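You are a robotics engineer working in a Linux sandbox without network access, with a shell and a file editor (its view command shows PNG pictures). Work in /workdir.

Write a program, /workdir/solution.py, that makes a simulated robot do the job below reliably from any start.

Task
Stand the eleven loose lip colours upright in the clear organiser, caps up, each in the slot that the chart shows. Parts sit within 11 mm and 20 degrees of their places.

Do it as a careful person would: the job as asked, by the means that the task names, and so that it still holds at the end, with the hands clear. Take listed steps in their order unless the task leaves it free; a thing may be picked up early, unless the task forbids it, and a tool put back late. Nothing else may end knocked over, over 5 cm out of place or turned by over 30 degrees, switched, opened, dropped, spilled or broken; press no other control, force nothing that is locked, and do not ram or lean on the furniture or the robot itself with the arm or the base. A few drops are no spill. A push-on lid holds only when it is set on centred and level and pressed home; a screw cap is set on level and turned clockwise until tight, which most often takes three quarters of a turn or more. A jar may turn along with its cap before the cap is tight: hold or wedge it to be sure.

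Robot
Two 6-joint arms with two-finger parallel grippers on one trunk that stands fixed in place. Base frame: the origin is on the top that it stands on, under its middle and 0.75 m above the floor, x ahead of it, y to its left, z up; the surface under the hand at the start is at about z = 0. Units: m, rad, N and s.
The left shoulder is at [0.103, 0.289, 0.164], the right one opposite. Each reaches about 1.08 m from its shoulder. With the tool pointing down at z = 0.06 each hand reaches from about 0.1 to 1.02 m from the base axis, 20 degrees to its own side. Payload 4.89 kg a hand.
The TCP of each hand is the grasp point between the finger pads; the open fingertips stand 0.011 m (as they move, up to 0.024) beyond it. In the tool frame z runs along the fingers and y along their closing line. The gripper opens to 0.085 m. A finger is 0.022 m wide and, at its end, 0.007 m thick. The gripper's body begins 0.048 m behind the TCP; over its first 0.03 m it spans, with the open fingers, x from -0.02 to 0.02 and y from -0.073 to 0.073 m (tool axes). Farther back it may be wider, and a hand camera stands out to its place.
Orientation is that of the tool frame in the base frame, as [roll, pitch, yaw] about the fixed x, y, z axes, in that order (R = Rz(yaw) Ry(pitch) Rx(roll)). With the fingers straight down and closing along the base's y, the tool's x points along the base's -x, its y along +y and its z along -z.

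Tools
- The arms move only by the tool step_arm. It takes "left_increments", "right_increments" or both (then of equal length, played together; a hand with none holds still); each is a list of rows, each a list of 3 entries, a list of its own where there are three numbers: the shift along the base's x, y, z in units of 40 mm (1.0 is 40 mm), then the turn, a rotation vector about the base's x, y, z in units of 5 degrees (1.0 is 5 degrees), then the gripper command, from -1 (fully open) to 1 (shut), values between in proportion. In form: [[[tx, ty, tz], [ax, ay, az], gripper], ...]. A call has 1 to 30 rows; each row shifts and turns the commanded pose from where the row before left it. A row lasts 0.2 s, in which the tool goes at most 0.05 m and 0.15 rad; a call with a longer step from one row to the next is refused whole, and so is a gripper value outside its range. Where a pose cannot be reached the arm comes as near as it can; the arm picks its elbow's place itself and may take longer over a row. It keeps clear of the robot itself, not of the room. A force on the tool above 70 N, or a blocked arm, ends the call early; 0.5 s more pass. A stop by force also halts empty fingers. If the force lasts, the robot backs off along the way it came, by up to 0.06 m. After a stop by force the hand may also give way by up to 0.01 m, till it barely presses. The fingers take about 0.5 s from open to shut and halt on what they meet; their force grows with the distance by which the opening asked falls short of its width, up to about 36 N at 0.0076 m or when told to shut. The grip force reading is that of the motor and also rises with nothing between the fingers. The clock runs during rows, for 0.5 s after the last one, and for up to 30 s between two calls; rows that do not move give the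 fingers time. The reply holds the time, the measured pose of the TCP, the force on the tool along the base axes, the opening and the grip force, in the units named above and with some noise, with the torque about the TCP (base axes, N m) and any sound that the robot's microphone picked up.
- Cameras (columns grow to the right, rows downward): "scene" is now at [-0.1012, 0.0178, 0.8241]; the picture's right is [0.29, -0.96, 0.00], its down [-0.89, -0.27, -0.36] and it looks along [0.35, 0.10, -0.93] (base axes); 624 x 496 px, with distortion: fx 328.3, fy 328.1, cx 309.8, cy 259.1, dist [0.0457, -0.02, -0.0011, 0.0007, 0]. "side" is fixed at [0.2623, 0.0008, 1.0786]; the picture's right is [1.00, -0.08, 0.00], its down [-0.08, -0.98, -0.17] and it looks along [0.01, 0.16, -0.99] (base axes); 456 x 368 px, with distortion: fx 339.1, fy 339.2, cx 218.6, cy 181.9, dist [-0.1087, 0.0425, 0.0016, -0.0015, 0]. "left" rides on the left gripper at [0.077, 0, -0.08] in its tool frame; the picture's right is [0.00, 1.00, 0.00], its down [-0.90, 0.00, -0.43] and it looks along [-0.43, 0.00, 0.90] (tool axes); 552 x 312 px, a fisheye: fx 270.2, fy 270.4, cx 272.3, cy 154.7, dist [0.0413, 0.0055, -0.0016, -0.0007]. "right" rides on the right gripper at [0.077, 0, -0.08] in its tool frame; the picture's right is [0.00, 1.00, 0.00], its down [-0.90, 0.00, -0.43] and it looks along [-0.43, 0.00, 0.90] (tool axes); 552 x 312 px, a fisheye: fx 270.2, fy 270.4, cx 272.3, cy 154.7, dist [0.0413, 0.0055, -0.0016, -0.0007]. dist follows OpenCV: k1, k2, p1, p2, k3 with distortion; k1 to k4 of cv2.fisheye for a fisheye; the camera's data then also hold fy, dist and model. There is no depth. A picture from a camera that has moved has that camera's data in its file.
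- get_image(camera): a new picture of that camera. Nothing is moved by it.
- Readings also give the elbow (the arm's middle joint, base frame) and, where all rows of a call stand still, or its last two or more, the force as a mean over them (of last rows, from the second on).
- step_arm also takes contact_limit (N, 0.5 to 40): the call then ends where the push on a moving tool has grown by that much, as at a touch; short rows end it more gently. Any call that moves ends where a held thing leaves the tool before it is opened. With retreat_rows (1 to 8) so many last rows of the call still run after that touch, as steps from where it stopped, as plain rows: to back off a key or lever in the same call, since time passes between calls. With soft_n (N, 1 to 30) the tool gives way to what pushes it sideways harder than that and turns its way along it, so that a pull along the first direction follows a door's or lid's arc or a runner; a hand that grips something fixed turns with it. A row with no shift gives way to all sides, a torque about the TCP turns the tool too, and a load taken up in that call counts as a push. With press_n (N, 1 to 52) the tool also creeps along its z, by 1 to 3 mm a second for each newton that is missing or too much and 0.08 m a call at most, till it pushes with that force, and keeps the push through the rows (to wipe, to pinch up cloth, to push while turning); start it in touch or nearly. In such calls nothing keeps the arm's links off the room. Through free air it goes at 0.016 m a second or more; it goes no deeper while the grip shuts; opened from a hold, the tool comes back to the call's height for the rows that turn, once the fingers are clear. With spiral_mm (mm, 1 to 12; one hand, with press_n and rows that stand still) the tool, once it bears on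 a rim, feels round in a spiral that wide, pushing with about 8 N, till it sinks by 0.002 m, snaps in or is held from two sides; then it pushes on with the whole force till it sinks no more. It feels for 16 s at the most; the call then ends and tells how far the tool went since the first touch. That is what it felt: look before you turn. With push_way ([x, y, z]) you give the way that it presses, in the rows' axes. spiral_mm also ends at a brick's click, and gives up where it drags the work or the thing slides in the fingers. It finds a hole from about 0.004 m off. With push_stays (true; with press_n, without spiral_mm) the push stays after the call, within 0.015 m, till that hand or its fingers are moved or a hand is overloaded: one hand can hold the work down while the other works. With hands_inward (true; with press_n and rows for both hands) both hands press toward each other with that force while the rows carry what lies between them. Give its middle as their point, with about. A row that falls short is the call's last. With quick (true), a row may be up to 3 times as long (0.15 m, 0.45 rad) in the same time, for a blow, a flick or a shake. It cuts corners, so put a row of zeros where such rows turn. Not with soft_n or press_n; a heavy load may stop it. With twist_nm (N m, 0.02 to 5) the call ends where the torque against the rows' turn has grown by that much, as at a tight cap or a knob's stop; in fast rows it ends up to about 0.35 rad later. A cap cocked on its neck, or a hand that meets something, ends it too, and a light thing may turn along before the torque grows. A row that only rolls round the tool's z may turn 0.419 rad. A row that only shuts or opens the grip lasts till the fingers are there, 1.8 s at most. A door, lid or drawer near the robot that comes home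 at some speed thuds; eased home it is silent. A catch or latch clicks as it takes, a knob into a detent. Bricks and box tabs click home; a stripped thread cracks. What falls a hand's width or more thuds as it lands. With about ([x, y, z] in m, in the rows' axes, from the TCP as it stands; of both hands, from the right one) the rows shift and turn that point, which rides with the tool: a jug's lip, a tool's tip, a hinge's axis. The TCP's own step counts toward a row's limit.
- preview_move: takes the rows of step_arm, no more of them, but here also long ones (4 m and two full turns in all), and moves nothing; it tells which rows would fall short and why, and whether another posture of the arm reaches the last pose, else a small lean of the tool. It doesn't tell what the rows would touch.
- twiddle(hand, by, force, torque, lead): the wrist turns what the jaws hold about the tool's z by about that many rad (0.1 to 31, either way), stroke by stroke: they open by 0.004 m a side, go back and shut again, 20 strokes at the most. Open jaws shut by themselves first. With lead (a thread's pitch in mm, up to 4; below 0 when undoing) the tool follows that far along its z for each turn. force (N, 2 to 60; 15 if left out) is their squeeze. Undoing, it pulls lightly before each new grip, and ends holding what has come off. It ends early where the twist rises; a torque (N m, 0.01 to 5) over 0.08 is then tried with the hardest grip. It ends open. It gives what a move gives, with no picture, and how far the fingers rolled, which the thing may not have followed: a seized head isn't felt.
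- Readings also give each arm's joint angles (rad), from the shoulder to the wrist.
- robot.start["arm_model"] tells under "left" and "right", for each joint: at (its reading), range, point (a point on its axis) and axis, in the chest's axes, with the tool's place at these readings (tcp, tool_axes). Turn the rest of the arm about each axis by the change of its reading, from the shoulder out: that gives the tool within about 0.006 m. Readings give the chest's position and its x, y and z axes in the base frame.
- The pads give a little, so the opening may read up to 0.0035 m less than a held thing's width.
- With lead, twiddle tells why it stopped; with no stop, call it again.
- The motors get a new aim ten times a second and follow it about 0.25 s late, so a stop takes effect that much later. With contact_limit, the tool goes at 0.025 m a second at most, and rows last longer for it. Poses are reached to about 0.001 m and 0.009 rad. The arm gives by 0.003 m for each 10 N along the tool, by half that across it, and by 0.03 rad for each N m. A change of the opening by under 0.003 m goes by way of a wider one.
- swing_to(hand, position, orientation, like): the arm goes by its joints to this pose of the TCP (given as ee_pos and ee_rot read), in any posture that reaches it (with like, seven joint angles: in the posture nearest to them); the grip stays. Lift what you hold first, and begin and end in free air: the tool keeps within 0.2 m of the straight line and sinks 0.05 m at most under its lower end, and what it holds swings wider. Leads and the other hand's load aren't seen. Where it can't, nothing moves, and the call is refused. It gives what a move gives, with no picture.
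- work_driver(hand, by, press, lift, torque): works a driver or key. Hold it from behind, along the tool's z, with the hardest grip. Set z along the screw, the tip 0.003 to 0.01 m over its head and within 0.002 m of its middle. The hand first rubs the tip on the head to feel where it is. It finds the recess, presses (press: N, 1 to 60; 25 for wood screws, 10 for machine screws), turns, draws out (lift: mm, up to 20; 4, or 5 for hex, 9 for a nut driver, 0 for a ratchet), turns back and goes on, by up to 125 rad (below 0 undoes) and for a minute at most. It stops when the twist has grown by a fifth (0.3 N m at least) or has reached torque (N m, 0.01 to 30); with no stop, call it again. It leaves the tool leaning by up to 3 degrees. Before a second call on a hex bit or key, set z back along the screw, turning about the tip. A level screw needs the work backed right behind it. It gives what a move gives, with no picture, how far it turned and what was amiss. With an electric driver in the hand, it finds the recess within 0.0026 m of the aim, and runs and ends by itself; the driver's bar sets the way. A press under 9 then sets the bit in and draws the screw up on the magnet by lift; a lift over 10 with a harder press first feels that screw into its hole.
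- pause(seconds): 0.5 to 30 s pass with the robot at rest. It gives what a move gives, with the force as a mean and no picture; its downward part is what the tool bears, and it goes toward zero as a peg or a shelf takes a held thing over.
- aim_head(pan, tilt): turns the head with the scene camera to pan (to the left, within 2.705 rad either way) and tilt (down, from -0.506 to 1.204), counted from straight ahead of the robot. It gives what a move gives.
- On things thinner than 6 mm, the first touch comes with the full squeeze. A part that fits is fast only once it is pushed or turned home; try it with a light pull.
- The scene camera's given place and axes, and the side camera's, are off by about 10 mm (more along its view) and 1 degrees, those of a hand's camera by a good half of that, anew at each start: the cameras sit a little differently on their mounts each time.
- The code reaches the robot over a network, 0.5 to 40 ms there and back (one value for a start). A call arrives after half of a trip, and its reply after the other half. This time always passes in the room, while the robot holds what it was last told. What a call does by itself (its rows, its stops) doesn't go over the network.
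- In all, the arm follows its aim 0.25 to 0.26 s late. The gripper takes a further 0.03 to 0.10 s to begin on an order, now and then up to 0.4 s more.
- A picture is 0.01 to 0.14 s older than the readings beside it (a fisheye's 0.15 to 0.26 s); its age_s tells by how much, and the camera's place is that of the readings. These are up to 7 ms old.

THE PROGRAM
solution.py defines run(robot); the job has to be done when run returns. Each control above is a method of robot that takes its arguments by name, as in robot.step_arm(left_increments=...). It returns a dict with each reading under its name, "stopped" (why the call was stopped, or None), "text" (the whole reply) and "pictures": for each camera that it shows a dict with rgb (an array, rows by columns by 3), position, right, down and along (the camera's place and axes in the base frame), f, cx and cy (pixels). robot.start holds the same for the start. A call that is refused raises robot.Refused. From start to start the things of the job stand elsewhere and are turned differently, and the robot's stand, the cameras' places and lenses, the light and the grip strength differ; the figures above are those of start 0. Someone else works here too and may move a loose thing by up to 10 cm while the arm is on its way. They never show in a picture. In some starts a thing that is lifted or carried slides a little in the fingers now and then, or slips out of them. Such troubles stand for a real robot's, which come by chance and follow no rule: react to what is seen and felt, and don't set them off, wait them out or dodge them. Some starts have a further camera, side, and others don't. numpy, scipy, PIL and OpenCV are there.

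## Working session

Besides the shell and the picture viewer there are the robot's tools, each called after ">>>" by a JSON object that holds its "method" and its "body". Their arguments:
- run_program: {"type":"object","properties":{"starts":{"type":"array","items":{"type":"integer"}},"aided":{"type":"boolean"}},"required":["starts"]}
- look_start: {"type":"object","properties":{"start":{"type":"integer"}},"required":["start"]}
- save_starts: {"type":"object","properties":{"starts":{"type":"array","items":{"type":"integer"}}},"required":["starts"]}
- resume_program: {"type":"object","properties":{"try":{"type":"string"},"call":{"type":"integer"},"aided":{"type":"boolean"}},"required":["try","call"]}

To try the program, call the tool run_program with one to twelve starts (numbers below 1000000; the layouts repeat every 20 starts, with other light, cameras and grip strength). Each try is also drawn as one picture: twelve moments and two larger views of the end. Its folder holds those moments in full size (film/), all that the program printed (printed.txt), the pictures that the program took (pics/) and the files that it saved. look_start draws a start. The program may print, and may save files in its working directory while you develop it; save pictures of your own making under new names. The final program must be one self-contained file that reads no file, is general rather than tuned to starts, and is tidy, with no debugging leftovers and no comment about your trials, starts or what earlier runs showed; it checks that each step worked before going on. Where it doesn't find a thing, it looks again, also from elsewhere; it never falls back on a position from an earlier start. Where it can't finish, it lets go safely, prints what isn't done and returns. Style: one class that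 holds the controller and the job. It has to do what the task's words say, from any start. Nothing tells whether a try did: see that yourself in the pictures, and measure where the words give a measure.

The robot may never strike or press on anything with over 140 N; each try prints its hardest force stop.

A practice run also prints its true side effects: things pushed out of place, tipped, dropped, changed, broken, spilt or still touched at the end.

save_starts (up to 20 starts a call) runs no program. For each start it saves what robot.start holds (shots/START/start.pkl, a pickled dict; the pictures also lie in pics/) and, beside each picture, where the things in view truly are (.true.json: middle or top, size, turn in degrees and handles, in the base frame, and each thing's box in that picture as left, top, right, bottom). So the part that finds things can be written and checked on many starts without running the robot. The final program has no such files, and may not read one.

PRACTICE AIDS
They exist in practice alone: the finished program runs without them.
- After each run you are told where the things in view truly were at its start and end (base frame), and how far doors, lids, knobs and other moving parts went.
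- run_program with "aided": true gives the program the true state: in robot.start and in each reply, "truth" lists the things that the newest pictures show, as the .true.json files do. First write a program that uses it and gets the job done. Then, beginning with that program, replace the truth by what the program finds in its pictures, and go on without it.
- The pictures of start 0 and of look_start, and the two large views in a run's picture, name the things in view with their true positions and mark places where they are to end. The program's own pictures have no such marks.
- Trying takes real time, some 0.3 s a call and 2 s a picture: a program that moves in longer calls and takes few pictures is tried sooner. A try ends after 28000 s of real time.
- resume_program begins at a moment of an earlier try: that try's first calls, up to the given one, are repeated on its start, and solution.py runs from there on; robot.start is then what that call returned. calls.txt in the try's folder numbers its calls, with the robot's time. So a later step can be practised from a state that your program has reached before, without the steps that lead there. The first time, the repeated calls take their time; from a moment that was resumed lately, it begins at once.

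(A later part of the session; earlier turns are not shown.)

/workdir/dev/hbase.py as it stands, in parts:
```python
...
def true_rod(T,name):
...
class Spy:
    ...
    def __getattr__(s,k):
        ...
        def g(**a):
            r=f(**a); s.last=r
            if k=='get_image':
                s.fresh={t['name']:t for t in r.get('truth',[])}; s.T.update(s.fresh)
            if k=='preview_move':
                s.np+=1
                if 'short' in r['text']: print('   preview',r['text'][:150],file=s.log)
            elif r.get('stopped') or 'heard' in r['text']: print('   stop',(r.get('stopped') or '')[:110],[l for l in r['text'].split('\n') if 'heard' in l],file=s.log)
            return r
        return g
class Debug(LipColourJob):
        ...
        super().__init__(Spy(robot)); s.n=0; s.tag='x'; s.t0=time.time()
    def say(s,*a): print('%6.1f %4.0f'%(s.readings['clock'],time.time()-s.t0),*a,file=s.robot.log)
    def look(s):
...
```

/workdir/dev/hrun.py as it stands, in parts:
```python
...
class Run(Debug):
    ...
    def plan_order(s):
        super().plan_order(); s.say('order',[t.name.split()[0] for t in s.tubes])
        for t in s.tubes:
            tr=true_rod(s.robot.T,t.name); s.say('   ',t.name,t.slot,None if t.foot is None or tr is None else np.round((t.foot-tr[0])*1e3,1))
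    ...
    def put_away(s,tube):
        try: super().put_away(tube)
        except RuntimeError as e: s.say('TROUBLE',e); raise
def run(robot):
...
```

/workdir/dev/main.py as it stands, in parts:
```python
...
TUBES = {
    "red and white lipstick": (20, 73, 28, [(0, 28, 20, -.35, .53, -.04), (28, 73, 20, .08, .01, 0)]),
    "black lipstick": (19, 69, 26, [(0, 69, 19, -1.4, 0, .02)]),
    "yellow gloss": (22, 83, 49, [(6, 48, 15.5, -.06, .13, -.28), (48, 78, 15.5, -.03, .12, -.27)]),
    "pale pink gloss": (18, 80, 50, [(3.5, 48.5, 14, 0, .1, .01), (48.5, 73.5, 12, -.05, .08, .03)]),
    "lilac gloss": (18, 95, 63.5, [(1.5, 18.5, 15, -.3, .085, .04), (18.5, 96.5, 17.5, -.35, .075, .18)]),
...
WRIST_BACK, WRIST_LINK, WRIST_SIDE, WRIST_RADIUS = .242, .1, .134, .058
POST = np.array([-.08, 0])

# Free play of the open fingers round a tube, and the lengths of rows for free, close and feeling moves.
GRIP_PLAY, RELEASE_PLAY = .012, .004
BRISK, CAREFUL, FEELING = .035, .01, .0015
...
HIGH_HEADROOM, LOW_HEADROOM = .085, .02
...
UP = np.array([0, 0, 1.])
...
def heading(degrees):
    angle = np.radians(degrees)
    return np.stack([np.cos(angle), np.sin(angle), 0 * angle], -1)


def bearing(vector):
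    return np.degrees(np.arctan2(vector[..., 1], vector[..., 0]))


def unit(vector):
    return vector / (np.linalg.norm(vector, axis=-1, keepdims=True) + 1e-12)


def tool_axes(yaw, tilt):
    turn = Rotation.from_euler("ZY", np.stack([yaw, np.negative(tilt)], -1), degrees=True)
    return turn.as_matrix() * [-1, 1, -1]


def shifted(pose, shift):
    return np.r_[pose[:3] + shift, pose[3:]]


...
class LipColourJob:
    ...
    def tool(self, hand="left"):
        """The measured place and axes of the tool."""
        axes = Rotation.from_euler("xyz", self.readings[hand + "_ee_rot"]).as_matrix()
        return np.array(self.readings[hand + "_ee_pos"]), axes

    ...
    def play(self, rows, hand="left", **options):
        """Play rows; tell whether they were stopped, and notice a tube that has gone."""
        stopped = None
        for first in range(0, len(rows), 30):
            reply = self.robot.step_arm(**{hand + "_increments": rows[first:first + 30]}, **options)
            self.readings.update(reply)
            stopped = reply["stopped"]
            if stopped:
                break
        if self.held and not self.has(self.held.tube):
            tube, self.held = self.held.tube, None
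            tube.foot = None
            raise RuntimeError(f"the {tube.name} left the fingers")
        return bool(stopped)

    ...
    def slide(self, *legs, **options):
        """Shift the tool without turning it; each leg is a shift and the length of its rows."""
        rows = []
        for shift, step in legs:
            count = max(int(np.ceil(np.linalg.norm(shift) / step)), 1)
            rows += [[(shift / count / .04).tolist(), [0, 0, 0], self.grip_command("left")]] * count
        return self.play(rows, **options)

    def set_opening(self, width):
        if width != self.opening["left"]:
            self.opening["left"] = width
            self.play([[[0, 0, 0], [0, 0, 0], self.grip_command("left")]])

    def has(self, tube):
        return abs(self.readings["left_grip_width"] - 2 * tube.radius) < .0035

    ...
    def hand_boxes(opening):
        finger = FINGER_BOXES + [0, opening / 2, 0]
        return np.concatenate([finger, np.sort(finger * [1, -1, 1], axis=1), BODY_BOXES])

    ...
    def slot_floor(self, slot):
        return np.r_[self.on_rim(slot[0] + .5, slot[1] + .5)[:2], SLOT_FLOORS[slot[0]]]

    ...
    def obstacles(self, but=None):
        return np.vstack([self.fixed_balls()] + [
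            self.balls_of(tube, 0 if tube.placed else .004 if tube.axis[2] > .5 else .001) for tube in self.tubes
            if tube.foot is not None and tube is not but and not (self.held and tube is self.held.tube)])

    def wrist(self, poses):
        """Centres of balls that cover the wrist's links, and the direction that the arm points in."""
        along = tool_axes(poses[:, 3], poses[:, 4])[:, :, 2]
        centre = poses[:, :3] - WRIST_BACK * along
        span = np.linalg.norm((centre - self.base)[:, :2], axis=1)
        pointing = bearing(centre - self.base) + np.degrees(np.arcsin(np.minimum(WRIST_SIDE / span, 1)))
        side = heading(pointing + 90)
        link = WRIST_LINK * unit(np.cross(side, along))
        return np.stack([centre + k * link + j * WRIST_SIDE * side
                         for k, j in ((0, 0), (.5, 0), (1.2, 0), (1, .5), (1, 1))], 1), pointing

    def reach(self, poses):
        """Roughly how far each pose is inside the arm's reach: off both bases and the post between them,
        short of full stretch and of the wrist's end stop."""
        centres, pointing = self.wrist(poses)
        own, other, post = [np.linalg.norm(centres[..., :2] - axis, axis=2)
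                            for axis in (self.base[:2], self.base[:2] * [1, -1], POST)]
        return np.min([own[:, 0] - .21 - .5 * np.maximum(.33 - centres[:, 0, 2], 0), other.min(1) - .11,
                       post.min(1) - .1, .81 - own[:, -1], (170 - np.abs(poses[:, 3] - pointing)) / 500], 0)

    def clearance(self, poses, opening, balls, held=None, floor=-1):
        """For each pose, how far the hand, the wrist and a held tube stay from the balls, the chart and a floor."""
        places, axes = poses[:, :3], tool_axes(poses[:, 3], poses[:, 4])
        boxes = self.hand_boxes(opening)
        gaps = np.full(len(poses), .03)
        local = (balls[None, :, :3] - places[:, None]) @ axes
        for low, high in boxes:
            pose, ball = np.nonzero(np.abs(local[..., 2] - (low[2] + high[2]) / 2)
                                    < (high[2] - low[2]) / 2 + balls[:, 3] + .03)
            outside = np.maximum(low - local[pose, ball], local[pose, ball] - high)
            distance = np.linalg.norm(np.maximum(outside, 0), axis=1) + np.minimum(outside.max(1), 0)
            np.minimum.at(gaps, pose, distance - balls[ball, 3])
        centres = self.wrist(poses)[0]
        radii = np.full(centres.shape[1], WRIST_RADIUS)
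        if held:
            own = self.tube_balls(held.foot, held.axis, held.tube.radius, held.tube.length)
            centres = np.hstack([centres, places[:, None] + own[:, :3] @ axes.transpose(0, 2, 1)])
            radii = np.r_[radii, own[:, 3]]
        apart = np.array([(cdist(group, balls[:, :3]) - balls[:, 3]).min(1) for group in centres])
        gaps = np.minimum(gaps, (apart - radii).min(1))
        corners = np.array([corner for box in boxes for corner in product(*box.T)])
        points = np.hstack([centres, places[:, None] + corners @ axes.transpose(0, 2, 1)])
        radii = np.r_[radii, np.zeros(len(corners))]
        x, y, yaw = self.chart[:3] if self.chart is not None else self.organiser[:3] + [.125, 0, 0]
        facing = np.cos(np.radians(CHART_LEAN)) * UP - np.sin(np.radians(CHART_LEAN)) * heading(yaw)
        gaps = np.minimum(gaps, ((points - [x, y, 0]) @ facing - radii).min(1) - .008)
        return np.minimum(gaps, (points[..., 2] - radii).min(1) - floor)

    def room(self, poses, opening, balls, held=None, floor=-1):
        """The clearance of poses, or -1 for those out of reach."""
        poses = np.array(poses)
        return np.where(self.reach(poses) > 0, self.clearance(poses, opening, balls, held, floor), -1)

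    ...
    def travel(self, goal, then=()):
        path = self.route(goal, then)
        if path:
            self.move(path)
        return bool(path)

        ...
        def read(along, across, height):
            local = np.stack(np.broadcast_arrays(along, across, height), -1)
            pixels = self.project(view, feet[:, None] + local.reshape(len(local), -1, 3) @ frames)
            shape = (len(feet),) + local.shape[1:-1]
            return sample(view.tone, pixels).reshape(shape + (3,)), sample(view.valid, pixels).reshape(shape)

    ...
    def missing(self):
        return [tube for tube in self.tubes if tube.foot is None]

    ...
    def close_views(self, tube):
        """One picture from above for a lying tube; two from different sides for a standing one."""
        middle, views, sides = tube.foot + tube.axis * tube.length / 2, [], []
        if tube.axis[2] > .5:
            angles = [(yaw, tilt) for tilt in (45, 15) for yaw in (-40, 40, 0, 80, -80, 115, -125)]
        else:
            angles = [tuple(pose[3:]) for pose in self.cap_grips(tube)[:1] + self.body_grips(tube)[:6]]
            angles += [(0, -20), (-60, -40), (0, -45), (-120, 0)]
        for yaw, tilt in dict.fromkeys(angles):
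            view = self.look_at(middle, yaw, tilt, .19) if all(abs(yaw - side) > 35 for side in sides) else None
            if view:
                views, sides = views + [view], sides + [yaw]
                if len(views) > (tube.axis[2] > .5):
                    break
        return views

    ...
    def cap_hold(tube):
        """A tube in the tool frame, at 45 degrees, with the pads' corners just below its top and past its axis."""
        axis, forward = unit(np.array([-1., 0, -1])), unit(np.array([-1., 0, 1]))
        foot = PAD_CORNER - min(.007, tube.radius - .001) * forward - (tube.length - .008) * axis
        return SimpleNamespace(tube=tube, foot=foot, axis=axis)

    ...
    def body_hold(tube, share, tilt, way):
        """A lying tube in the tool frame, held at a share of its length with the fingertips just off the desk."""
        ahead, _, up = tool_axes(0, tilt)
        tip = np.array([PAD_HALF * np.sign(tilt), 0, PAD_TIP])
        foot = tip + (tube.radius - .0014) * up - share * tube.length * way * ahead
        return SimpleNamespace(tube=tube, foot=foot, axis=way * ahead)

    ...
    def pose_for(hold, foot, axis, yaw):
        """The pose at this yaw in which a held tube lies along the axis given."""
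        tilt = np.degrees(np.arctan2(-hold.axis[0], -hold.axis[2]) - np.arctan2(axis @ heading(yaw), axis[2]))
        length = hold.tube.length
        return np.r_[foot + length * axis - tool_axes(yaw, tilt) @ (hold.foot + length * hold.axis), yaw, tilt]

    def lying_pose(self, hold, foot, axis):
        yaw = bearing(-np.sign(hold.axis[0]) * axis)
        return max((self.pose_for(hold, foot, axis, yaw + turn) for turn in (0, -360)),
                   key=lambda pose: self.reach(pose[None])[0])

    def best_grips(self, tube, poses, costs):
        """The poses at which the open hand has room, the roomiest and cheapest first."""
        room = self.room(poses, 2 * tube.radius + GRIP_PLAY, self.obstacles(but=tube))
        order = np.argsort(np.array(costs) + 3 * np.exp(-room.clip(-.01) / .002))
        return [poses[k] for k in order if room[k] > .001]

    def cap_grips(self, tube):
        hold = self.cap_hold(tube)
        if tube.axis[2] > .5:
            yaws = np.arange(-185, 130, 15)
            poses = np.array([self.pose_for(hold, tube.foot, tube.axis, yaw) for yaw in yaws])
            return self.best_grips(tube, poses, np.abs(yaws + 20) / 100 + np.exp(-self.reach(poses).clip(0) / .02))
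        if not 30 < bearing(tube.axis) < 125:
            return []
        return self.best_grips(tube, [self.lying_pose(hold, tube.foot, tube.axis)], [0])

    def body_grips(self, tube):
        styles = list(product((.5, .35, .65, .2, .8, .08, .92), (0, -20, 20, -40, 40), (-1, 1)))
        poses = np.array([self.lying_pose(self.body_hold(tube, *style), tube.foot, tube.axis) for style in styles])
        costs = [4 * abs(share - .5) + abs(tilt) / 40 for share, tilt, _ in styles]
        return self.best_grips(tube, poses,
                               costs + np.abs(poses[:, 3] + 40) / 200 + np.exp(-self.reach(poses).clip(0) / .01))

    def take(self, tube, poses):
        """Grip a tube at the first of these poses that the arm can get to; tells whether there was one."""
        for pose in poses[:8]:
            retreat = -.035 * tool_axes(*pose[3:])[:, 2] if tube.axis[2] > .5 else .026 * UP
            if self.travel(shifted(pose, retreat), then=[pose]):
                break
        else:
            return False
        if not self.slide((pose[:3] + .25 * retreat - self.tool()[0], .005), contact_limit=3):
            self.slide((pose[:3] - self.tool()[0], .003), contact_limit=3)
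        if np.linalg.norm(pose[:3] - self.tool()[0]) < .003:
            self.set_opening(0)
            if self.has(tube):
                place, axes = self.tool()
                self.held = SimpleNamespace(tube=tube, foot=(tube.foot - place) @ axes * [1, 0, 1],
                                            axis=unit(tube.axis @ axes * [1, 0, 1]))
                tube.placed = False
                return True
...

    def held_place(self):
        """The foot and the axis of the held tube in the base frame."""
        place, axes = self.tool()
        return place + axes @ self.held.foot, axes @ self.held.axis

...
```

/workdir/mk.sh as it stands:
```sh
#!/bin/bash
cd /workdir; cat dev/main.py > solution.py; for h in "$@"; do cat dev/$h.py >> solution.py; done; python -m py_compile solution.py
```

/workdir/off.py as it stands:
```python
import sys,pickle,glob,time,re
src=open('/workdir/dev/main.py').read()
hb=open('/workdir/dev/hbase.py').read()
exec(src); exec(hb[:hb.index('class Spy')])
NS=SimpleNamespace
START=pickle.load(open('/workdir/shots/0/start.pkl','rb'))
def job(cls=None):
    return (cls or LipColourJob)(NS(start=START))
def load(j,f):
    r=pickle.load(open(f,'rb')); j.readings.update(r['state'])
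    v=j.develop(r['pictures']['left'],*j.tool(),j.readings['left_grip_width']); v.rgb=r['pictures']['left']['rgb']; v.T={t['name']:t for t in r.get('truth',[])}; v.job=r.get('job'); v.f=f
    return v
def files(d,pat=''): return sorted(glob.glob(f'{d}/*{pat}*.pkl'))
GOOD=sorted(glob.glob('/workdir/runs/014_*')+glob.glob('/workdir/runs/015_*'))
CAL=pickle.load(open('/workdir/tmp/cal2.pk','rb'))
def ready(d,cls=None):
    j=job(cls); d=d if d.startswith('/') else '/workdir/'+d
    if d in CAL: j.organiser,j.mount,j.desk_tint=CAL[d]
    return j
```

```bash
cd /workdir && python - <<'EOF'
import re
s=open('dev/main.py').read()
old=s[s.index("    def wrist(self, poses):"):s.index("        centres = self.wrist(poses)[0]\n")]
new='''    def wrist(self, poses):
        """Centres of balls that cover the wrist's links, and the direction that the arm points in."""
        along = tool_axes(poses[:, 3], poses[:, 4])[:, :, 2]
        centre = poses[:, :3] - WRIST_BACK * along
        span = np.linalg.norm((centre - self.base)[:, :2], axis=1)
        pointing = bearing(centre - self.base) + np.degrees(np.arcsin(np.minimum(WRIST_SIDE / span, 1)))
        side = heading(pointing + 90)
        link = WRIST_LINK * unit(np.cross(side, along))
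        return np.stack([centre + k * link + j * WRIST_SIDE * side
                         for k, j in ((0, 0), (.5, 0), (1.2, 0), (1, .5), (1, 1))], 1), pointing

    def hand_gaps(self, poses, opening, centres, radii, most):
        """For each pose, how far the hand stays from some balls, up to a distance that is plenty."""
        gaps = np.full(len(poses), most)
        local = (centres - poses[:, None, :3]) @ tool_axes(poses[:, 3], poses[:, 4])
        for low, high in self.hand_boxes(opening):
            pose, ball = np.nonzero(np.abs(local[..., 2] - (low[2] + high[2]) / 2) < (high[2] - low[2]) / 2 + radii + most)
            outside = np.maximum(low - local[pose, ball], local[pose, ball] - high)
            distance = np.linalg.norm(np.maximum(outside, 0), axis=1) + np.minimum(outside.max(1), 0)
            np.minimum.at(gaps, pose, distance - radii[ball])
        return gaps

    def reach(self, poses):
        """Roughly how far each pose is inside the arm's reach: off its shoulder, both bases and the post
        between them, and short of full stretch and of the wrist's end stop."""
        centres, pointing = self.wrist(poses)
        own, other, post = [np.linalg.norm(centres[..., :2] - axis, axis=2)
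                            for axis in (self.base[:2], self.base[:2] * [1, -1], POST)]
        shoulder = self.base + heading(pointing - 90)[:, None] * SHOULDER_BALLS[:, :1] + SHOULDER_BALLS[:, 1:2] * UP
        return np.min([self.hand_gaps(poses, .035, shoulder, SHOULDER_BALLS[:, 2], .15),
                       own[:, 0] - .22 - .5 * np.maximum(.33 - centres[:, 0, 2], 0), other.min(1) - .11,
                       post.min(1) - .1, .81 - own[:, -1], (170 - np.abs(poses[:, 3] - pointing)) / 500], 0)

    def clearance(self, poses, opening, balls, held=None, floor=-1):
        """For each pose, how far the hand, the wrist and a held tube stay from the balls, the chart and a floor."""
        places, axes = poses[:, :3], tool_axes(poses[:, 3], poses[:, 4])
        gaps = self.hand_gaps(poses, opening, balls[:, :3], balls[:, 3], .03)
'''
s=s.replace(old,new)
s=s.replace("corners = np.array([corner for box in boxes for corner in product(*box.T)])","corners = np.array([corner for box in self.hand_boxes(opening) for corner in product(*box.T)])")
s=s.replace("POST = np.array([-.08, 0])\n","""# The arm's root, with the margin that it keeps round itself: aside from its axis, height and radius.
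SHOULDER_BALLS = np.array([(0, .05, .1), (0, .12, .085), (.04, .163, .085), (.1, .163, .085), (.158, .163, .085),
                           (.138, .23, .075), (.138, .3, .075)])
POST = np.array([-.08, 0])
""")
s=s.replace('''            stopped = reply["stopped"]
            if stopped:''','''            stopped = reply["stopped"] or "out of reach" in reply["text"]
            if stopped:''')
open('dev/main.py','w').write(s)
EOF
cat >> off.py <<'EOF'
import json
SLOTS=dict(zip(TUBES,[(0,5),(0,0),(0,2),(0,1),(1,5),(1,4),(1,3),(1,2),(1,1),(1,0),(0,4)]))
def layout(n,cls=None):
    T={}
    for f in glob.glob(f'/workdir/shots/{n}/pics/*.true.json'):
        x=json.load(open(f)); x=x if isinstance(x,list) else x.get('things',x)
        for t in x: T[t['name']]=t
    j=job(cls); j.T=T; j.headroom=LOW_HEADROOM
    for t in j.tubes:
        r=true_rod(T,t.name); t.slot=SLOTS[t.name]
        if r: t.foot,t.axis=r
    return j
EOF
cat > t2.py <<'EOF'
from off import *
j=layout(0); print([ (k,v['centre']) for k,v in j.T.items() if 'gloss' not in k and 'lipstick' not in k][:40])
for n in range(20):
    j=layout(n); print(n,[t.name for t in j.missing()],[ (k,v['centre']) for k,v in j.T.items() if 'organ' in k])
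EOF
python t2.py | cut -c1-1500
```

```text
[]
0 [] []
1 [] []
2 [] []
3 [] []
4 [] []
5 [] []
6 [] []
7 [] []
8 [] []
9 [] []
10 [] []
11 [] []
12 [] []
13 [] []
14 [] []
15 [] []
16 [] []
17 [] []
18 [] []
19 [] []
```

```bash
cd /workdir && ls runs/012_*/O.pk 2>/dev/null | head -20; python - <<'EOF'
import pickle,glob
CAL=pickle.load(open('/workdir/tmp/cal2.pk','rb'))
for k,v in CAL.items(): print(k[-8:],v[0].round(4))
for f in glob.glob('/workdir/runs/*/O.pk'): print(f,pickle.load(open(f,'rb')))
EOF
head -c 600 shots/3/pics/000_scene.true.json; python - <<'EOF'
import json,glob
for n in range(20):
    N=set()
    for f in glob.glob(f'/workdir/shots/{n}/pics/*.true.json'):
        for t in json.load(open(f)):
            if 'gloss' not in t['name'] and 'lipstick' not in t['name']: N.add((t['name'],tuple(t['centre'])))
    print(n,sorted(N)[:3])
EOF
```

```text
runs/012_start10/O.pk
runs/012_start11/O.pk
runs/012_start12/O.pk
runs/012_start13/O.pk
runs/012_start15/O.pk
runs/012_start2/O.pk
runs/012_start3/O.pk
runs/012_start4/O.pk
runs/012_start6/O.pk
runs/012_start7/O.pk
runs/012_start8/O.pk
runs/012_start9/O.pk
_start16 [ 0.3364 -0.1151  0.5067  0.    ]
_start17 [ 0.286  -0.1153  0.6729  0.    ]
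_start22 [ 0.3362 -0.1157  0.8172  0.    ]
_start23 [ 0.2866 -0.1155  0.783   0.    ]
_start24 [ 0.336  -0.1156  0.4181  0.    ]
_start26 [ 0.3364 -0.1156  0.4586  0.    ]
_start27 [ 0.3361 -0.1154  0.9277  0.    ]
_start28 [ 0.3363 -0.1657  0.2104  0.    ]
_start29 [ 0.3361 -0.1661  0.3864  0.    ]
_start30 [ 0.3364 -0.1159  1.0318  0.    ]
/workdir/runs/012_start10/O.pk [ 0.3363 -0.1151  0.    ]
/workdir/runs/012_start6/O.pk [ 0.3363 -0.1151  0.    ]
/workdir/runs/012_start2/O.pk [ 0.3363 -0.1151  0.    ]
/workdir/runs/012_start13/O.pk [ 0.3363 -0.1651  0.    ]
/workdir/runs/012_start7/O.pk [ 0.3363 -0.1151  0.    ]
/workdir/runs/012_start9/O.pk [ 0.3363 -0.1651  0.    ]
/workdir/runs/012_start15/O.pk [ 0.3363 -0.1151  0.    ]
/workdir/runs/012_start4/O.pk [ 0.3363 -0.1151  0.    ]
/workdir/runs/012_start3/O.pk [ 0.2863 -0.1151  0.    ]
/workdir/runs/012_start11/O.pk [ 0.2863 -0.0651  0.    ]
/workdir/runs/012_start12/O.pk [ 0.3363 -0.1151  0.    ]
/workdir/runs/012_start8/O.pk [ 0.3363 -0.1651  0.    ]
{"time_s": 0.0, "things": [{"name": "slim nude lip gloss", "centre": [0.195, -0.116, 0.007], "size": [0.013, 0.013, 0.084], "yaw": -90.0, "tilt": 90, "foot_top_z": [0.0, 0.013], "box": [314, 375, 371, 394]}, {"name": "coral lip gloss", "centre": [0.214, -0.21, 0.007], "size": [0.014, 0.014, 0.069], "yaw": -92.0, "tilt": 90, "foot_top_z": [0.0, 0.014], "box": [351, 428, 401, 448]}, {"name": "spare mauve lip gloss", "centre": [0.195, 0.076, 0.008], "size": [0.015, 0.015, 0.073], "yaw": -90.0, "tilt": 90, "foot_top_z": [0.0, 0.015], "box": [295, 289, 336, 304]}, {"name": "rose lip gloss", "centreTraceback (most recent call last):
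  File "<stdin>", line 6, in <module>
TypeError: string indices must be integers, not 'str'
```

```bash
cd /workdir && cat >> off.py <<'EOF'
def truth_job(n,cls=None):
    j=layout(n,cls); m=np.mean([t.foot+t.axis*t.length/2 for t in j.tubes if t.axis[2]<.5],0)
    j.m=m; return j
EOF
cat > t2.py <<'EOF'
from off import *
for n in range(20):
    j=truth_job(n); f=f'runs/012_start{n}/O.pk'
    import os; print(n,j.m.round(3),pickle.load(open(f,'rb')) if os.path.exists(f) else None, min(t.foot[1] for t in j.tubes).round(3),max(t.foot[1] for t in j.tubes).round(3))
EOF
python t2.py
```

```text
0 [0.234 0.021 0.008] None -0.23 0.281
1 [0.199 0.017 0.008] None -0.205 0.286
2 [ 0.238 -0.035  0.008] [ 0.3363 -0.1151  0.    ] -0.264 0.223
3 [ 0.185 -0.031  0.008] [ 0.2863 -0.1151  0.    ] -0.244 0.236
4 [ 0.235 -0.031  0.008] [ 0.3363 -0.1151  0.    ] -0.262 0.241
5 [ 0.24  -0.084  0.008] None -0.314 0.19
6 [ 0.239 -0.032  0.008] [ 0.3363 -0.1151  0.    ] -0.249 0.249
7 [ 0.235 -0.029  0.008] [ 0.3363 -0.1151  0.    ] -0.247 0.234
8 [ 0.236 -0.084  0.008] [ 0.3363 -0.1651  0.    ] -0.341 0.165
9 [ 0.228 -0.091  0.008] [ 0.3363 -0.1651  0.    ] -0.325 0.163
10 [ 0.228 -0.035  0.008] [ 0.3363 -0.1151  0.    ] -0.259 0.26
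11 [0.191 0.009 0.008] [ 0.2863 -0.0651  0.    ] -0.214 0.271
12 [ 0.236 -0.035  0.008] [ 0.3363 -0.1151  0.    ] -0.245 0.231
13 [ 0.225 -0.083  0.008] [ 0.3363 -0.1651  0.    ] -0.312 0.16
14 [ 0.178 -0.083  0.008] None -0.333 0.185
15 [ 0.226 -0.035  0.008] [ 0.3363 -0.1151  0.    ] -0.252 0.224
16 [ 0.244 -0.041  0.008] None -0.257 0.251
17 [ 0.185 -0.035  0.008] None -0.258 0.213
18 [ 0.235 -0.033  0.008] None -0.246 0.231
19 [ 0.239 -0.089  0.008] None -0.302 0.186
```

```bash
cd /workdir && cat >> off.py <<'EOF'
    
def truth_job(n,cls=None):
    j=layout(n,cls); m=np.mean([t.foot+t.axis*t.length/2 for t in j.tubes if t.axis[2]<.5],0)
    o=np.array([.3363,-.0653])+.05*np.round((m[:2]-[.234,.017])/.05)
    j.organiser=np.r_[o,.5,0]; j.chart=np.r_[o+[.125,.184],0,0]; return j
EOF
cat > t2.py <<'EOF'
from off import *
for n in range(20):
    j=truth_job(n); j.plan_order(); line=[]
    for t in j.tubes:
        if t.axis[2]>.5: poses=j.cap_grips(t)
        else:
            styles = list(product((.5, .35, .65, .2, .8, .08, .92), (0, -20, 20, -40, 40,-55), (-1, 1)))
            poses = np.array([j.lying_pose(j.body_hold(t, *s), t.foot, t.axis) for s in styles])
        r=j.room(poses,2*t.radius+.012,j.obstacles(but=t)) if len(poses) else np.array([-1])
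        mid=r[:36].max()
        line.append('%s %.0f/%.0f'%(t.name[:3],mid*1e3,r.max()*1e3))
        t.foot,t.axis,t.placed=j.slot_floor(t.slot),UP,True
    print(n,' '.join(line))
EOF
python t2.py
```

```text
0 red 30/30 yel 23/23 pal 4/6 bla 30/30 lil 20/28 gre 17/24 ros 30/30 mau 30/30 cor 30/30 nud 11/12 che 30/30
1 red 30/30 yel 3/14 pal 4/8 bla 30/30 lil 12/20 gre 6/14 ros 30/30 mau 30/30 cor 30/30 nud 10/15 che 30/30
2 red 30/30 yel 14/14 pal 8/11 bla 30/30 lil 9/12 gre 15/26 ros 30/30 mau 30/30 cor 30/30 nud 7/13 che 30/30
3 red 30/30 yel 22/24 pal 10/10 bla 30/30 lil 2/17 gre 1/12 ros 30/30 mau 30/30 cor 30/30 nud 23/30 che 30/30
4 red 30/30 yel 22/22 pal 6/10 bla 30/30 lil 20/27 gre 9/22 ros 30/30 mau 30/30 cor 30/30 nud 16/17 che 30/30
5 red 30/30 yel 22/23 pal 6/11 bla 30/30 lil 19/23 gre 23/29 ros 30/30 mau 30/30 cor 30/30 nud 18/18 che 30/30
6 red 30/30 yel 24/27 pal 8/8 bla 30/30 lil 16/28 gre 25/27 ros 29/30 mau 30/30 cor 30/30 nud 9/24 che 30/30
7 red 30/30 yel 19/25 pal 15/15 bla 30/30 lil 6/23 gre 30/30 ros 30/30 mau 30/30 cor 30/30 nud 4/7 che 30/30
8 red 30/30 yel 2/11 pal 15/15 bla 30/30 lil 26/30 gre 13/22 ros 30/30 mau 30/30 cor 30/30 nud 12/18 che 30/30
9 red 30/30 yel 16/16 pal 12/14 bla 30/30 lil 25/29 gre 21/23 ros 30/30 mau 30/30 cor 30/30 nud 15/23 che 30/30
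10 red 30/30 yel 18/24 pal 6/6 bla 30/30 lil 25/26 gre 21/21 ros 30/30 mau 30/30 cor 30/30 nud 10/26 che 30/30
11 red 30/30 yel 11/16 pal 6/15 bla 30/30 lil 11/15 gre 25/25 ros 30/30 mau 30/30 cor 30/30 nud 25/27 che 30/30
12 red 30/30 yel 27/29 pal 0/0 bla 30/30 lil 15/22 gre 9/19 ros 30/30 mau 30/30 cor 30/30 nud 8/12 che 30/30
13 red 30/30 yel 17/21 pal 5/5 bla 30/30 lil 25/26 gre 24/29 ros 29/30 mau 30/30 cor 30/30 nud 24/30 che 30/30
14 red 30/30 yel 29/29 pal 3/4 bla 30/30 lil 30/30 gre 14/15 ros 30/30 mau 30/30 cor 30/30 nud 20/27 che 30/30
15 red 30/30 yel 15/15 pal 5/5 bla 30/30 lil 24/30 gre 13/19 ros 30/30 mau 30/30 cor 30/30 nud 19/22 che 30/30
16 red 30/30 yel 1/1 pal 6/7 bla 30/30 lil 8/12 gre 19/22 ros 30/30 mau 30/30 cor 30/30 nud 23/23 che 30/30
17 red 30/30 yel 0/2 pal 5/7 bla 30/30 lil 22/24 gre 13/23 ros 30/30 mau 30/30 cor 30/30 nud 2/10 che 30/30
18 red 30/30 yel 11/17 pal 6/10 bla 30/30 lil 2/19 gre 16/23 ros 30/30 mau 30/30 cor 30/30 nud 15/30 che 30/30
19 red 30/30 yel 22/28 pal 18/23 bla 30/30 lil 9/14 gre 14/14 ros 30/30 mau 30/30 cor 30/30 nud 9/14 che 30/30
```

```bash
cd /workdir && python - <<'EOF'
s=open('dev/main.py').read()
s=s.replace('''"out of reach" in reply["text"]''','''"short by" in reply["text"]''')
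old=s[s.index("    def best_grips(self"):s.index("    def held_place(self)")]
new='''    def best_grips(self, tube, poses, costs):
        """The grips for which the hand has room, the roomiest and cheapest first. The fingers open so far
        that they halve the gap to the next thing."""
        balls = self.obstacles(but=tube)
        retreats = -.035 * tool_axes(poses[:, 3], poses[:, 4])[:, :, 2]
        if tube.axis[2] < .5:
            retreats[:] = .026 * UP
        room = np.min([self.room(poses + share * np.pad(retreats, ((0, 0), (0, 2))), 2 * tube.radius, balls)
                       for share in (0, .5, 1)], 0)
        order = np.argsort(costs + 3 * np.exp((.005 - room.clip(0)) / .0025))
        return [SimpleNamespace(pose=poses[k], retreat=retreats[k],
                                opening=2 * tube.radius + np.clip(room[k], GRIP_PLAY / 2, GRIP_PLAY))
                for k in order if room[k] > .0035]

    def cap_grips(self, tube):
        hold = self.cap_hold(tube)
        if tube.axis[2] > .5:
            yaws = np.arange(-185, 130, 15)
            poses = np.array([self.pose_for(hold, tube.foot, tube.axis, yaw) for yaw in yaws])
            return self.best_grips(tube, poses, np.abs(yaws + 20) / 100 + np.exp(-self.reach(poses).clip(0) / .02))
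        if not 30 < bearing(tube.axis) < 125:
            return []
        return self.best_grips(tube, self.lying_pose(hold, tube.foot, tube.axis)[None], 0)

    def body_grips(self, tube):
        styles = list(product((.5, .35, .65, .2, .8, .08, .92, -.02, 1.02), (0, -20, 20, -40, 40, -54), (-1, 1)))
        poses = np.array([self.lying_pose(self.body_hold(tube, *style), tube.foot, tube.axis) for style in styles])
        costs = [3 * abs(share - .5) + (tilt / 45) ** 2 for share, tilt, _ in styles]
        return self.best_grips(tube, poses,
                               costs + np.abs(poses[:, 3] + 40) / 200 + np.exp(-self.reach(poses).clip(0) / .01))

    def take(self, tube, grips):
        """Take a tube with the first of these grips that the arm can get to; tells whether there was one."""
        for grip in grips[:8]:
            if self.travel(shifted(grip.pose, grip.retreat), then=[grip.pose]):
                break
        else:
            return False
        self.set_opening(grip.opening)
        target = grip.pose[:3]
        if not self.slide((target + .25 * grip.retreat - self.tool()[0], .005), contact_limit=3):
            self.slide((target - self.tool()[0], .003), contact_limit=3)
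        if np.linalg.norm(target - self.tool()[0]) < .003:
            self.set_opening(0)
            if self.has(tube):
                place, axes = self.tool()
                self.held = SimpleNamespace(tube=tube, foot=(tube.foot - place) @ axes * [1, 0, 1],
                                            axis=unit(tube.axis @ axes * [1, 0, 1]))
                tube.placed = False
                return True
            self.set_opening(grip.opening)
        self.slide((grip.retreat, CAREFUL))
        raise RuntimeError(f"the fingers did not get hold of the {tube.name}")

'''
s=s.replace(old,new)
s=s.replace("angles = [tuple(pose[3:]) for pose in self.cap_grips","angles = [tuple(grip.pose[3:]) for grip in self.cap_grips")
open('dev/main.py','w').write(s)
h=open('dev/hbase.py').read()
h=h.replace("elif r.get('stopped') or 'heard' in r['text']: print('   stop',(r.get('stopped') or '')[:110],[l for l in r['text'].split('\\n') if 'heard' in l],file=s.log)",
"elif r.get('stopped') or 'heard' in r['text'] or 'short by' in r['text']: print('   stop',s.n,(r.get('stopped') or '')[:110],[l for l in r['text'].split('\\n') if 'heard' in l or 'short by' in l],file=s.log)")
h=h.replace("s.np=0","s.np=0; s.n=0").replace("r=f(**a); s.last=r","r=f(**a); s.last=r; s.n+=1")
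h=h.replace("def say(s,*a): print('%6.1f %4.0f'%(s.readings['clock'],time.time()-s.t0)","def say(s,*a): print('%4d %6.1f %4.0f'%(s.robot.n,s.readings['clock'],time.time()-s.t0)")
open('dev/hbase.py','w').write(h)
h=open('dev/hrun.py').read()
h=h.replace("""        try: super().put_away(tube)
        except RuntimeError as e: s.say('TROUBLE',e); raise""","""        pickle.dump({k:v for k,v in s.__dict__.items() if k not in('robot','readings')},open('state_%d.pk'%s.robot.n,'wb'))
        try: super().put_away(tube)
        except RuntimeError as e:
            s.say('TROUBLE',e); s.troubles=getattr(s,'troubles',0)+1
            if s.troubles>6 or s.held: raise ValueError('giving up')
            raise""")
open('dev/hrun.py','w').write(h)
EOF
cat > t2.py <<'EOF'
from off import *
for n in (0,1,11,12,16,17,14,8):
    j=truth_job(n); j.plan_order(); line=[]
    for t in j.tubes:
        t0=time.time(); g=j.cap_grips(t) if t.axis[2]>.5 else j.body_grips(t); t1=time.time()-t0
        p=g[0].pose; line.append('%s %d y%.0f t%.0f o%.0f r%.0f|'%(t.name[:3],len(g),p[3],p[4],(g[0].opening-2*t.radius)*1e3,j.reach(p[None])[0]*1e3))
        t.foot,t.axis,t.placed=j.slot_floor(t.slot),UP,True
    print(n,' '.join(line),'%.1f'%t1)
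EOF
python t2.py; ./mk.sh hbase hrun
```

```text
0 red 11 y25 t45 o12 r65| yel 18 y-8 t-20 o12 r17| pal 67 y1 t20 o9 r84| bla 13 y-20 t45 o12 r52| lil 94 y-19 t0 o12 r148| gre 98 y9 t0 o12 r132| ros 50 y11 t-20 o12 r49| mau 73 y-13 t0 o12 r68| cor 68 y12 t0 o12 r150| nud 59 y7 t0 o12 r150| che 65 y7 t0 o12 r150| 1.1
1 red 8 y25 t45 o12 r84| yel 4 y8 t-40 o12 r8| pal 46 y-2 t0 o9 r141| bla 11 y-20 t45 o12 r17| lil 74 y-5 t0 o12 r150| gre 68 y-2 t0 o9 r128| ros 21 y-16 t-20 o12 r28| mau 97 y5 t0 o12 r80| cor 55 y1 t0 o12 r123| nud 47 y0 t0 o12 r124| che 55 y-4 t0 o12 r110| 1.0
11 red 7 y55 t45 o12 r56| yel 6 y8 t-40 o12 r7| pal 49 y2 t0 o12 r136| bla 11 y-35 t45 o12 r23| lil 86 y0 t0 o12 r146| gre 72 y0 t0 o12 r142| ros 38 y-6 t-20 o12 r31| mau 77 y-8 t0 o12 r57| cor 59 y-8 t0 o12 r138| nud 51 y2 t0 o12 r95| che 57 y-7 t0 o12 r108| 1.1
12 red 10 y25 t45 o12 r48| yel 49 y14 t-20 o12 r33| pal 71 y0 t0 o6 r150| bla 15 y-20 t45 o12 r82| lil 81 y12 t0 o12 r125| gre 85 y-10 t0 o12 r150| ros 70 y-9 t0 o12 r63| mau 100 y-2 t0 o12 r141| cor 80 y-4 t0 o12 r150| nud 53 y0 t0 o12 r150| che 62 y5 t0 o12 r150| 1.1
16 red 10 y40 t45 o12 r69| yel 54 y-1 t-20 o6 r69| pal 62 y-9 t0 o10 r150| bla 14 y-20 t45 o12 r84| lil 85 y4 t0 o10 r146| gre 92 y6 t0 o12 r142| ros 70 y0 t0 o12 r51| mau 99 y13 t0 o12 r130| cor 67 y-5 t0 o12 r150| nud 60 y-6 t0 o12 r150| che 59 y-5 t0 o12 r150| 1.0
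17 red 10 y10 t45 o12 r52| yel 29 y5 t-20 o8 r46| pal 67 y8 t20 o10 r58| bla 13 y-20 t45 o12 r55| lil 91 y5 t0 o12 r101| gre 79 y1 t0 o12 r143| ros 64 y0 t0 o12 r26| mau 104 y-13 t0 o12 r104| cor 66 y2 t0 o12 r148| nud 51 y-2 t0 o8 r97| che 56 y-3 t0 o12 r105| 1.1
14 red 11 y-5 t45 o12 r45| yel 59 y6 t-20 o12 r35| pal 67 y-5 t0 o8 r125| bla 13 y-20 t45 o12 r53| lil 98 y-17 t0 o12 r34| gre 84 y8 t0 o12 r123| ros 104 y2 t0 o12 r78| mau 85 y6 t0 o12 r123| cor 68 y1 t0 o12 r113| nud 55 y-3 t0 o12 r113| che 47 y2 t0 o12 r127| 1.2
8 red 12 y-20 t45 o12 r48| yel 70 y-2 t-20 o12 r63| pal 66 y-12 t0 o12 r150| bla 17 y-20 t45 o12 r36| lil 98 y-27 t0 o12 r82| gre 94 y6 t0 o12 r150| ros 82 y-7 t0 o12 r90| mau 98 y-4 t0 o12 r150| cor 83 y-2 t0 o12 r120| nud 55 y-1 t0 o12 r150| che 63 y-12 t0 o12 r150| 1.3
```

>>> {"method": "run_program", "body": {"starts": [1,12,16], "aided": true}}

```text
start 1: the program ran to its end; ended at 513 s after 334 calls; force stops 0; side effects: lipstick black/cap is still touched; picture: runs/020_start1/film.png
truly, at the start (base frame, m): slim nude lip gloss middle [0.222, -0.071, 0.007], turned -90.0 degrees; coral lip gloss middle [0.205, -0.154, 0.007], turned -89.0 degrees; spare mauve lip gloss middle [0.219, 0.124, 0.008], turned -85.0 degrees; rose lip gloss middle [0.186, 0.223, 0.007], turned -106.0 degrees; grey lip gloss middle [0.265, 0.084, 0.008], turned -92.0 degrees; lilac lip gloss middle [0.225, -0.202, 0.008], turned -95.0 degrees; black lipstick middle [0.169, 0.028, 0.014], turned 179.0 degrees; blush pink lip gloss middle [0.232, -0.114, 0.009], turned -92.0 degrees; yellow lip gloss middle [0.173, 0.282, 0.011], turned -82.0 degrees; spare cherry lip gloss middle [0.192, -0.027, 0.008], turned -94.0 degrees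; red and white lipstick middle [0.296, 0.16, 0.015], turned -29.0 degrees; grey-blue click pen button middle [0.548, 0.376, 0.168], slid to -0.0 (shut 0.0, open 0.005); white and lime pen button middle [0.564, 0.363, 0.166], slid to -0.0 (shut 0.0, open 0.005); mint pen cap middle [0.516, 0.371, 0.13], turned -59.0 degrees; green-capped pen cap middle [0.502, 0.342, 0.123], turned -59.0 degrees; grey-capped pen cap middle [0.507, 0.326, 0.119], turned -59.0 degrees
truly, at the end (base frame, m): slim nude lip gloss middle [0.222, -0.071, 0.007], turned -90.0 degrees; coral lip gloss middle [0.205, -0.154, 0.007], turned -89.0 degrees; spare mauve lip gloss middle [0.338, -0.044, 0.045], turned 50.0 degrees; rose lip gloss middle [0.335, -0.07, 0.043], turned 53.0 degrees; grey lip gloss middle [0.332, -0.095, 0.03], turned 84.0 degrees; lilac lip gloss middle [0.225, -0.202, 0.008], turned -95.0 degrees; black lipstick middle [0.301, -0.001, 0.047], turned 179.0 degrees; blush pink lip gloss middle [0.328, 0.098, 0.009], turned 176.0 degrees; yellow lip gloss middle [0.315, -0.037, 0.032], turned -12.0 degrees; spare cherry lip gloss middle [0.192, -0.027, 0.008], turned -94.0 degrees; red and white lipstick middle [0.302, -0.117, 0.018], turned -76.0 degrees; black lipstick cap middle [0.301, -0.001, 0.081], turned 179.0 degrees; yellow lip gloss wand middle [0.317, -0.034, 0.053], turned -12.0 degrees; spare mauve lip gloss wand middle [0.338, -0.044, 0.069], turned 50.0 degrees; square dusty pink lip gloss wand middle [0.37, 0.005, 0.079], turned -97.0 degrees; square mauve-pink lip gloss wand middle [0.367, -0.02, 0.078], turned -97.0 degrees
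truly, parts that move: grey-blue click pen button slides from 0 (shut) to 5 (open) mm: -0 at the start, -0 to -0 on the way, -0 at the end; white and lime pen button slides from 0 (shut) to 5 (open) mm: -0 at the start, -0 to -0 on the way, -0 at the end
Trouble: the yellow gloss left the fingers
Trouble: the pale pink gloss left the fingers
Trouble: the left arm did not get where it was sent
_slot
    raise RuntimeError(f"the {self.held.tube.name} does not go into its slot")
RuntimeError: the black lipstick does not go into its slot

During handling of the above exception, another exception occurred:

Traceback (most recent call last):
  File "solution.py", line 1192, in run
    try: j.run()
         ~~~~~^^
  File "solution.py", line 1096, in run
    self.put_away(tube)
    ~~~~~~~~~~~~~^^^^^^
  File "solution.py", line 1188, in put_away
    if s.troubles>6 or s.held: raise ValueError('giving up')
                               ^^^^^^^^^^^^^^^^^^^^^^^^^^^^^
ValueError: giving up

clock 513.0 real 977

start 12: the program ran to its end; ended at 759 s after 510 calls; force stops 0; side effects: gloss grey/cap is still touched; picture: runs/020_start12/film.png
truly, at the start (base frame, m): slim nude lip gloss middle [0.269, -0.112, 0.007], turned -90.0 degrees; coral lip gloss middle [0.24, -0.209, 0.007], turned -94.0 degrees; spare mauve lip gloss middle [0.254, 0.072, 0.008], turned -92.0 degrees; rose lip gloss middle [0.242, 0.154, 0.007], turned -99.0 degrees; grey lip gloss middle [0.285, 0.024, 0.008], turned -100.0 degrees; lilac lip gloss middle [0.238, -0.252, 0.008], turned -78.0 degrees; black lipstick middle [0.281, -0.024, 0.014], turned -29.0 degrees; blush pink lip gloss middle [0.245, -0.148, 0.009], turned -90.0 degrees; yellow lip gloss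 middle [0.222, 0.224, 0.011], turned -76.0 degrees; spare cherry lip gloss middle [0.255, -0.071, 0.008], turned -85.0 degrees; red and white lipstick middle [0.315, 0.201, 0.015], turned 179.0 degrees; dark teal lip gloss wand middle [0.427, -0.097, 0.103], turned -90.0 degrees; plum lip gloss wand middle [0.427, -0.072, 0.103], turned -90.0 degrees; pink rosette lip gloss wand middle [0.427, -0.124, 0.102], turned -90.0 degrees; beige square lip gloss wand middle [0.427, -0.05, 0.103], turned -90.0 degrees; grey-blue click pen button middle [0.598, 0.327, 0.168], slid to -0.0 (shut 0.0, open 0.005)
truly, at the end (base frame, m): slim nude lip gloss middle [0.377, -0.049, 0.05], turned 76.0 degrees; coral lip gloss middle [0.376, -0.076, 0.042], turned 91.0 degrees; spare mauve lip gloss middle [0.376, -0.101, 0.045], turned 126.0 degrees; rose lip gloss middle [0.375, -0.129, 0.043], turned 127.0 degrees; grey lip gloss middle [0.387, 0.048, 0.008], turned -180.0 degrees; lilac lip gloss middle [0.377, -0.18, 0.044], turned 95.0 degrees; black lipstick middle [0.355, -0.047, 0.017], turned -141.0 degrees; blush pink lip gloss middle [0.354, -0.07, 0.033], turned 67.0 degrees; yellow lip gloss middle [0.354, -0.101, 0.032], turned 136.0 degrees; spare cherry lip gloss middle [0.348, -0.153, 0.04], turned 66.0 degrees; red and white lipstick middle [0.349, -0.176, 0.018], turned 131.0 degrees; grey lip gloss wand middle [0.387, 0.081, 0.008], turned -180.0 degrees; square dusty pink lip gloss middle [0.407, -0.05, 0.054], turned -93.0 degrees; black lipstick cap middle [0.355, -0.047, 0.052], turned -141.0 degrees; beige square lip gloss middle [0.433, -0.051, 0.074], turned -93.0 degrees; slim nude lip gloss wand middle [0.377, -0.049, 0.079], turned 76.0 degrees
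truly, parts that move: grey-blue click pen button slides from 0 (shut) to 5 (open) mm: -0 at the start, -0 to -0 on the way, -0 at the end; white and lime pen button slides from 0 (shut) to 5 (open) mm: -0 at the start, -0 to -0 on the way, -0 at the end
Trouble: the grey gloss is not where it was
Trouble: the grey gloss was not found
in insert
    raise RuntimeError(f"there is no way to the slot of the {tube.name}")
RuntimeError: there is no way to the slot of the grey gloss

During handling of the above exception, another exception occurred:

Traceback (most recent call last):
  File "solution.py", line 1192, in run
    try: j.run()
         ~~~~~^^
  File "solution.py", line 1096, in run
    self.put_away(tube)
    ~~~~~~~~~~~~~^^^^^^
  File "solution.py", line 1188, in put_away
    if s.troubles>6 or s.held: raise ValueError('giving up')
                               ^^^^^^^^^^^^^^^^^^^^^^^^^^^^^
ValueError: giving up

clock 758.7 real 1454

start 16: the program ran to its end; ended at 808 s after 532 calls; force stops 0; side effects: none; picture: runs/020_start16/film.png
truly, at the start (base frame, m): slim nude lip gloss middle [0.258, -0.124, 0.007], turned -96.0 degrees; coral lip gloss middle [0.28, -0.221, 0.007], turned -95.0 degrees; spare mauve lip gloss middle [0.243, 0.082, 0.008], turned -77.0 degrees; rose lip gloss middle [0.245, 0.172, 0.007], turned -90.0 degrees; grey lip gloss middle [0.236, 0.021, 0.008], turned -84.0 degrees; lilac lip gloss middle [0.272, -0.26, 0.008], turned -86.0 degrees; black lipstick middle [0.285, -0.027, 0.014], turned 107.0 degrees; blush pink lip gloss middle [0.276, -0.18, 0.009], turned -99.0 degrees; yellow lip gloss middle [0.242, 0.21, 0.011], turned -91.0 degrees; spare cherry lip gloss middle [0.271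, -0.067, 0.008], turned -95.0 degrees; red and white lipstick middle [0.363, 0.251, 0.015], turned 66.0 degrees; grey-blue click pen button middle [0.598, 0.327, 0.168], slid to -0.0 (shut 0.0, open 0.005); green-capped pen cap middle [0.552, 0.292, 0.123], turned -59.0 degrees; white and lime pen button middle [0.614, 0.313, 0.166], slid to -0.0 (shut 0.0, open 0.005); mint pen cap middle [0.566, 0.321, 0.13], turned -59.0 degrees; grey-capped pen cap middle [0.556, 0.276, 0.119], turned -59.0 degrees
truly, at the end (base frame, m): slim nude lip gloss middle [0.374, -0.049, 0.05], turned 76.0 degrees; coral lip gloss middle [0.374, -0.076, 0.042], turned 60.0 degrees; spare mauve lip gloss middle [0.375, -0.103, 0.045], turned 72.0 degrees; rose lip gloss middle [0.375, -0.127, 0.043], turned 47.0 degrees; grey lip gloss middle [0.376, -0.156, 0.03], turned 51.0 degrees; lilac lip gloss middle [0.377, -0.181, 0.044], turned 9.0 degrees; black lipstick middle [0.349, -0.049, 0.017], turned -117.0 degrees; blush pink lip gloss middle [0.35, -0.075, 0.033], turned 37.0 degrees; yellow lip gloss middle [0.35, -0.103, 0.032], turned 72.0 degrees; spare cherry lip gloss middle [0.35, -0.155, 0.04], turned 72.0 degrees; red and white lipstick middle [0.35, -0.181, 0.018], turned 6.0 degrees; black lipstick cap middle [0.349, -0.049, 0.052], turned -117.0 degrees; slim nude lip gloss wand middle [0.374, -0.049, 0.079], turned 76.0 degrees; blush pink lip gloss wand middle [0.35, -0.075, 0.052], turned 37.0 degrees; coral lip gloss wand middle [0.374, -0.076, 0.067], turned 60.0 degrees; square dusty pink lip gloss wand middle [0.401, -0.051, 0.079], turned -90.0 degrees
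truly, parts that move: grey-blue click pen button slides from 0 (shut) to 5 (open) mm: -0 at the start, -0 to -0 on the way, -0 at the end; white and lime pen button slides from 0 (shut) to 5 (open) mm: -0 at the start, -0 to -0 on the way, -0 at the end
Trouble: the pale pink gloss left the fingers
Trouble: the black lipstick left the fingers
Trouble: the left arm did not get where it was sent
Trouble: the nude gloss left the fingers
clock 807.8 real 1489
```

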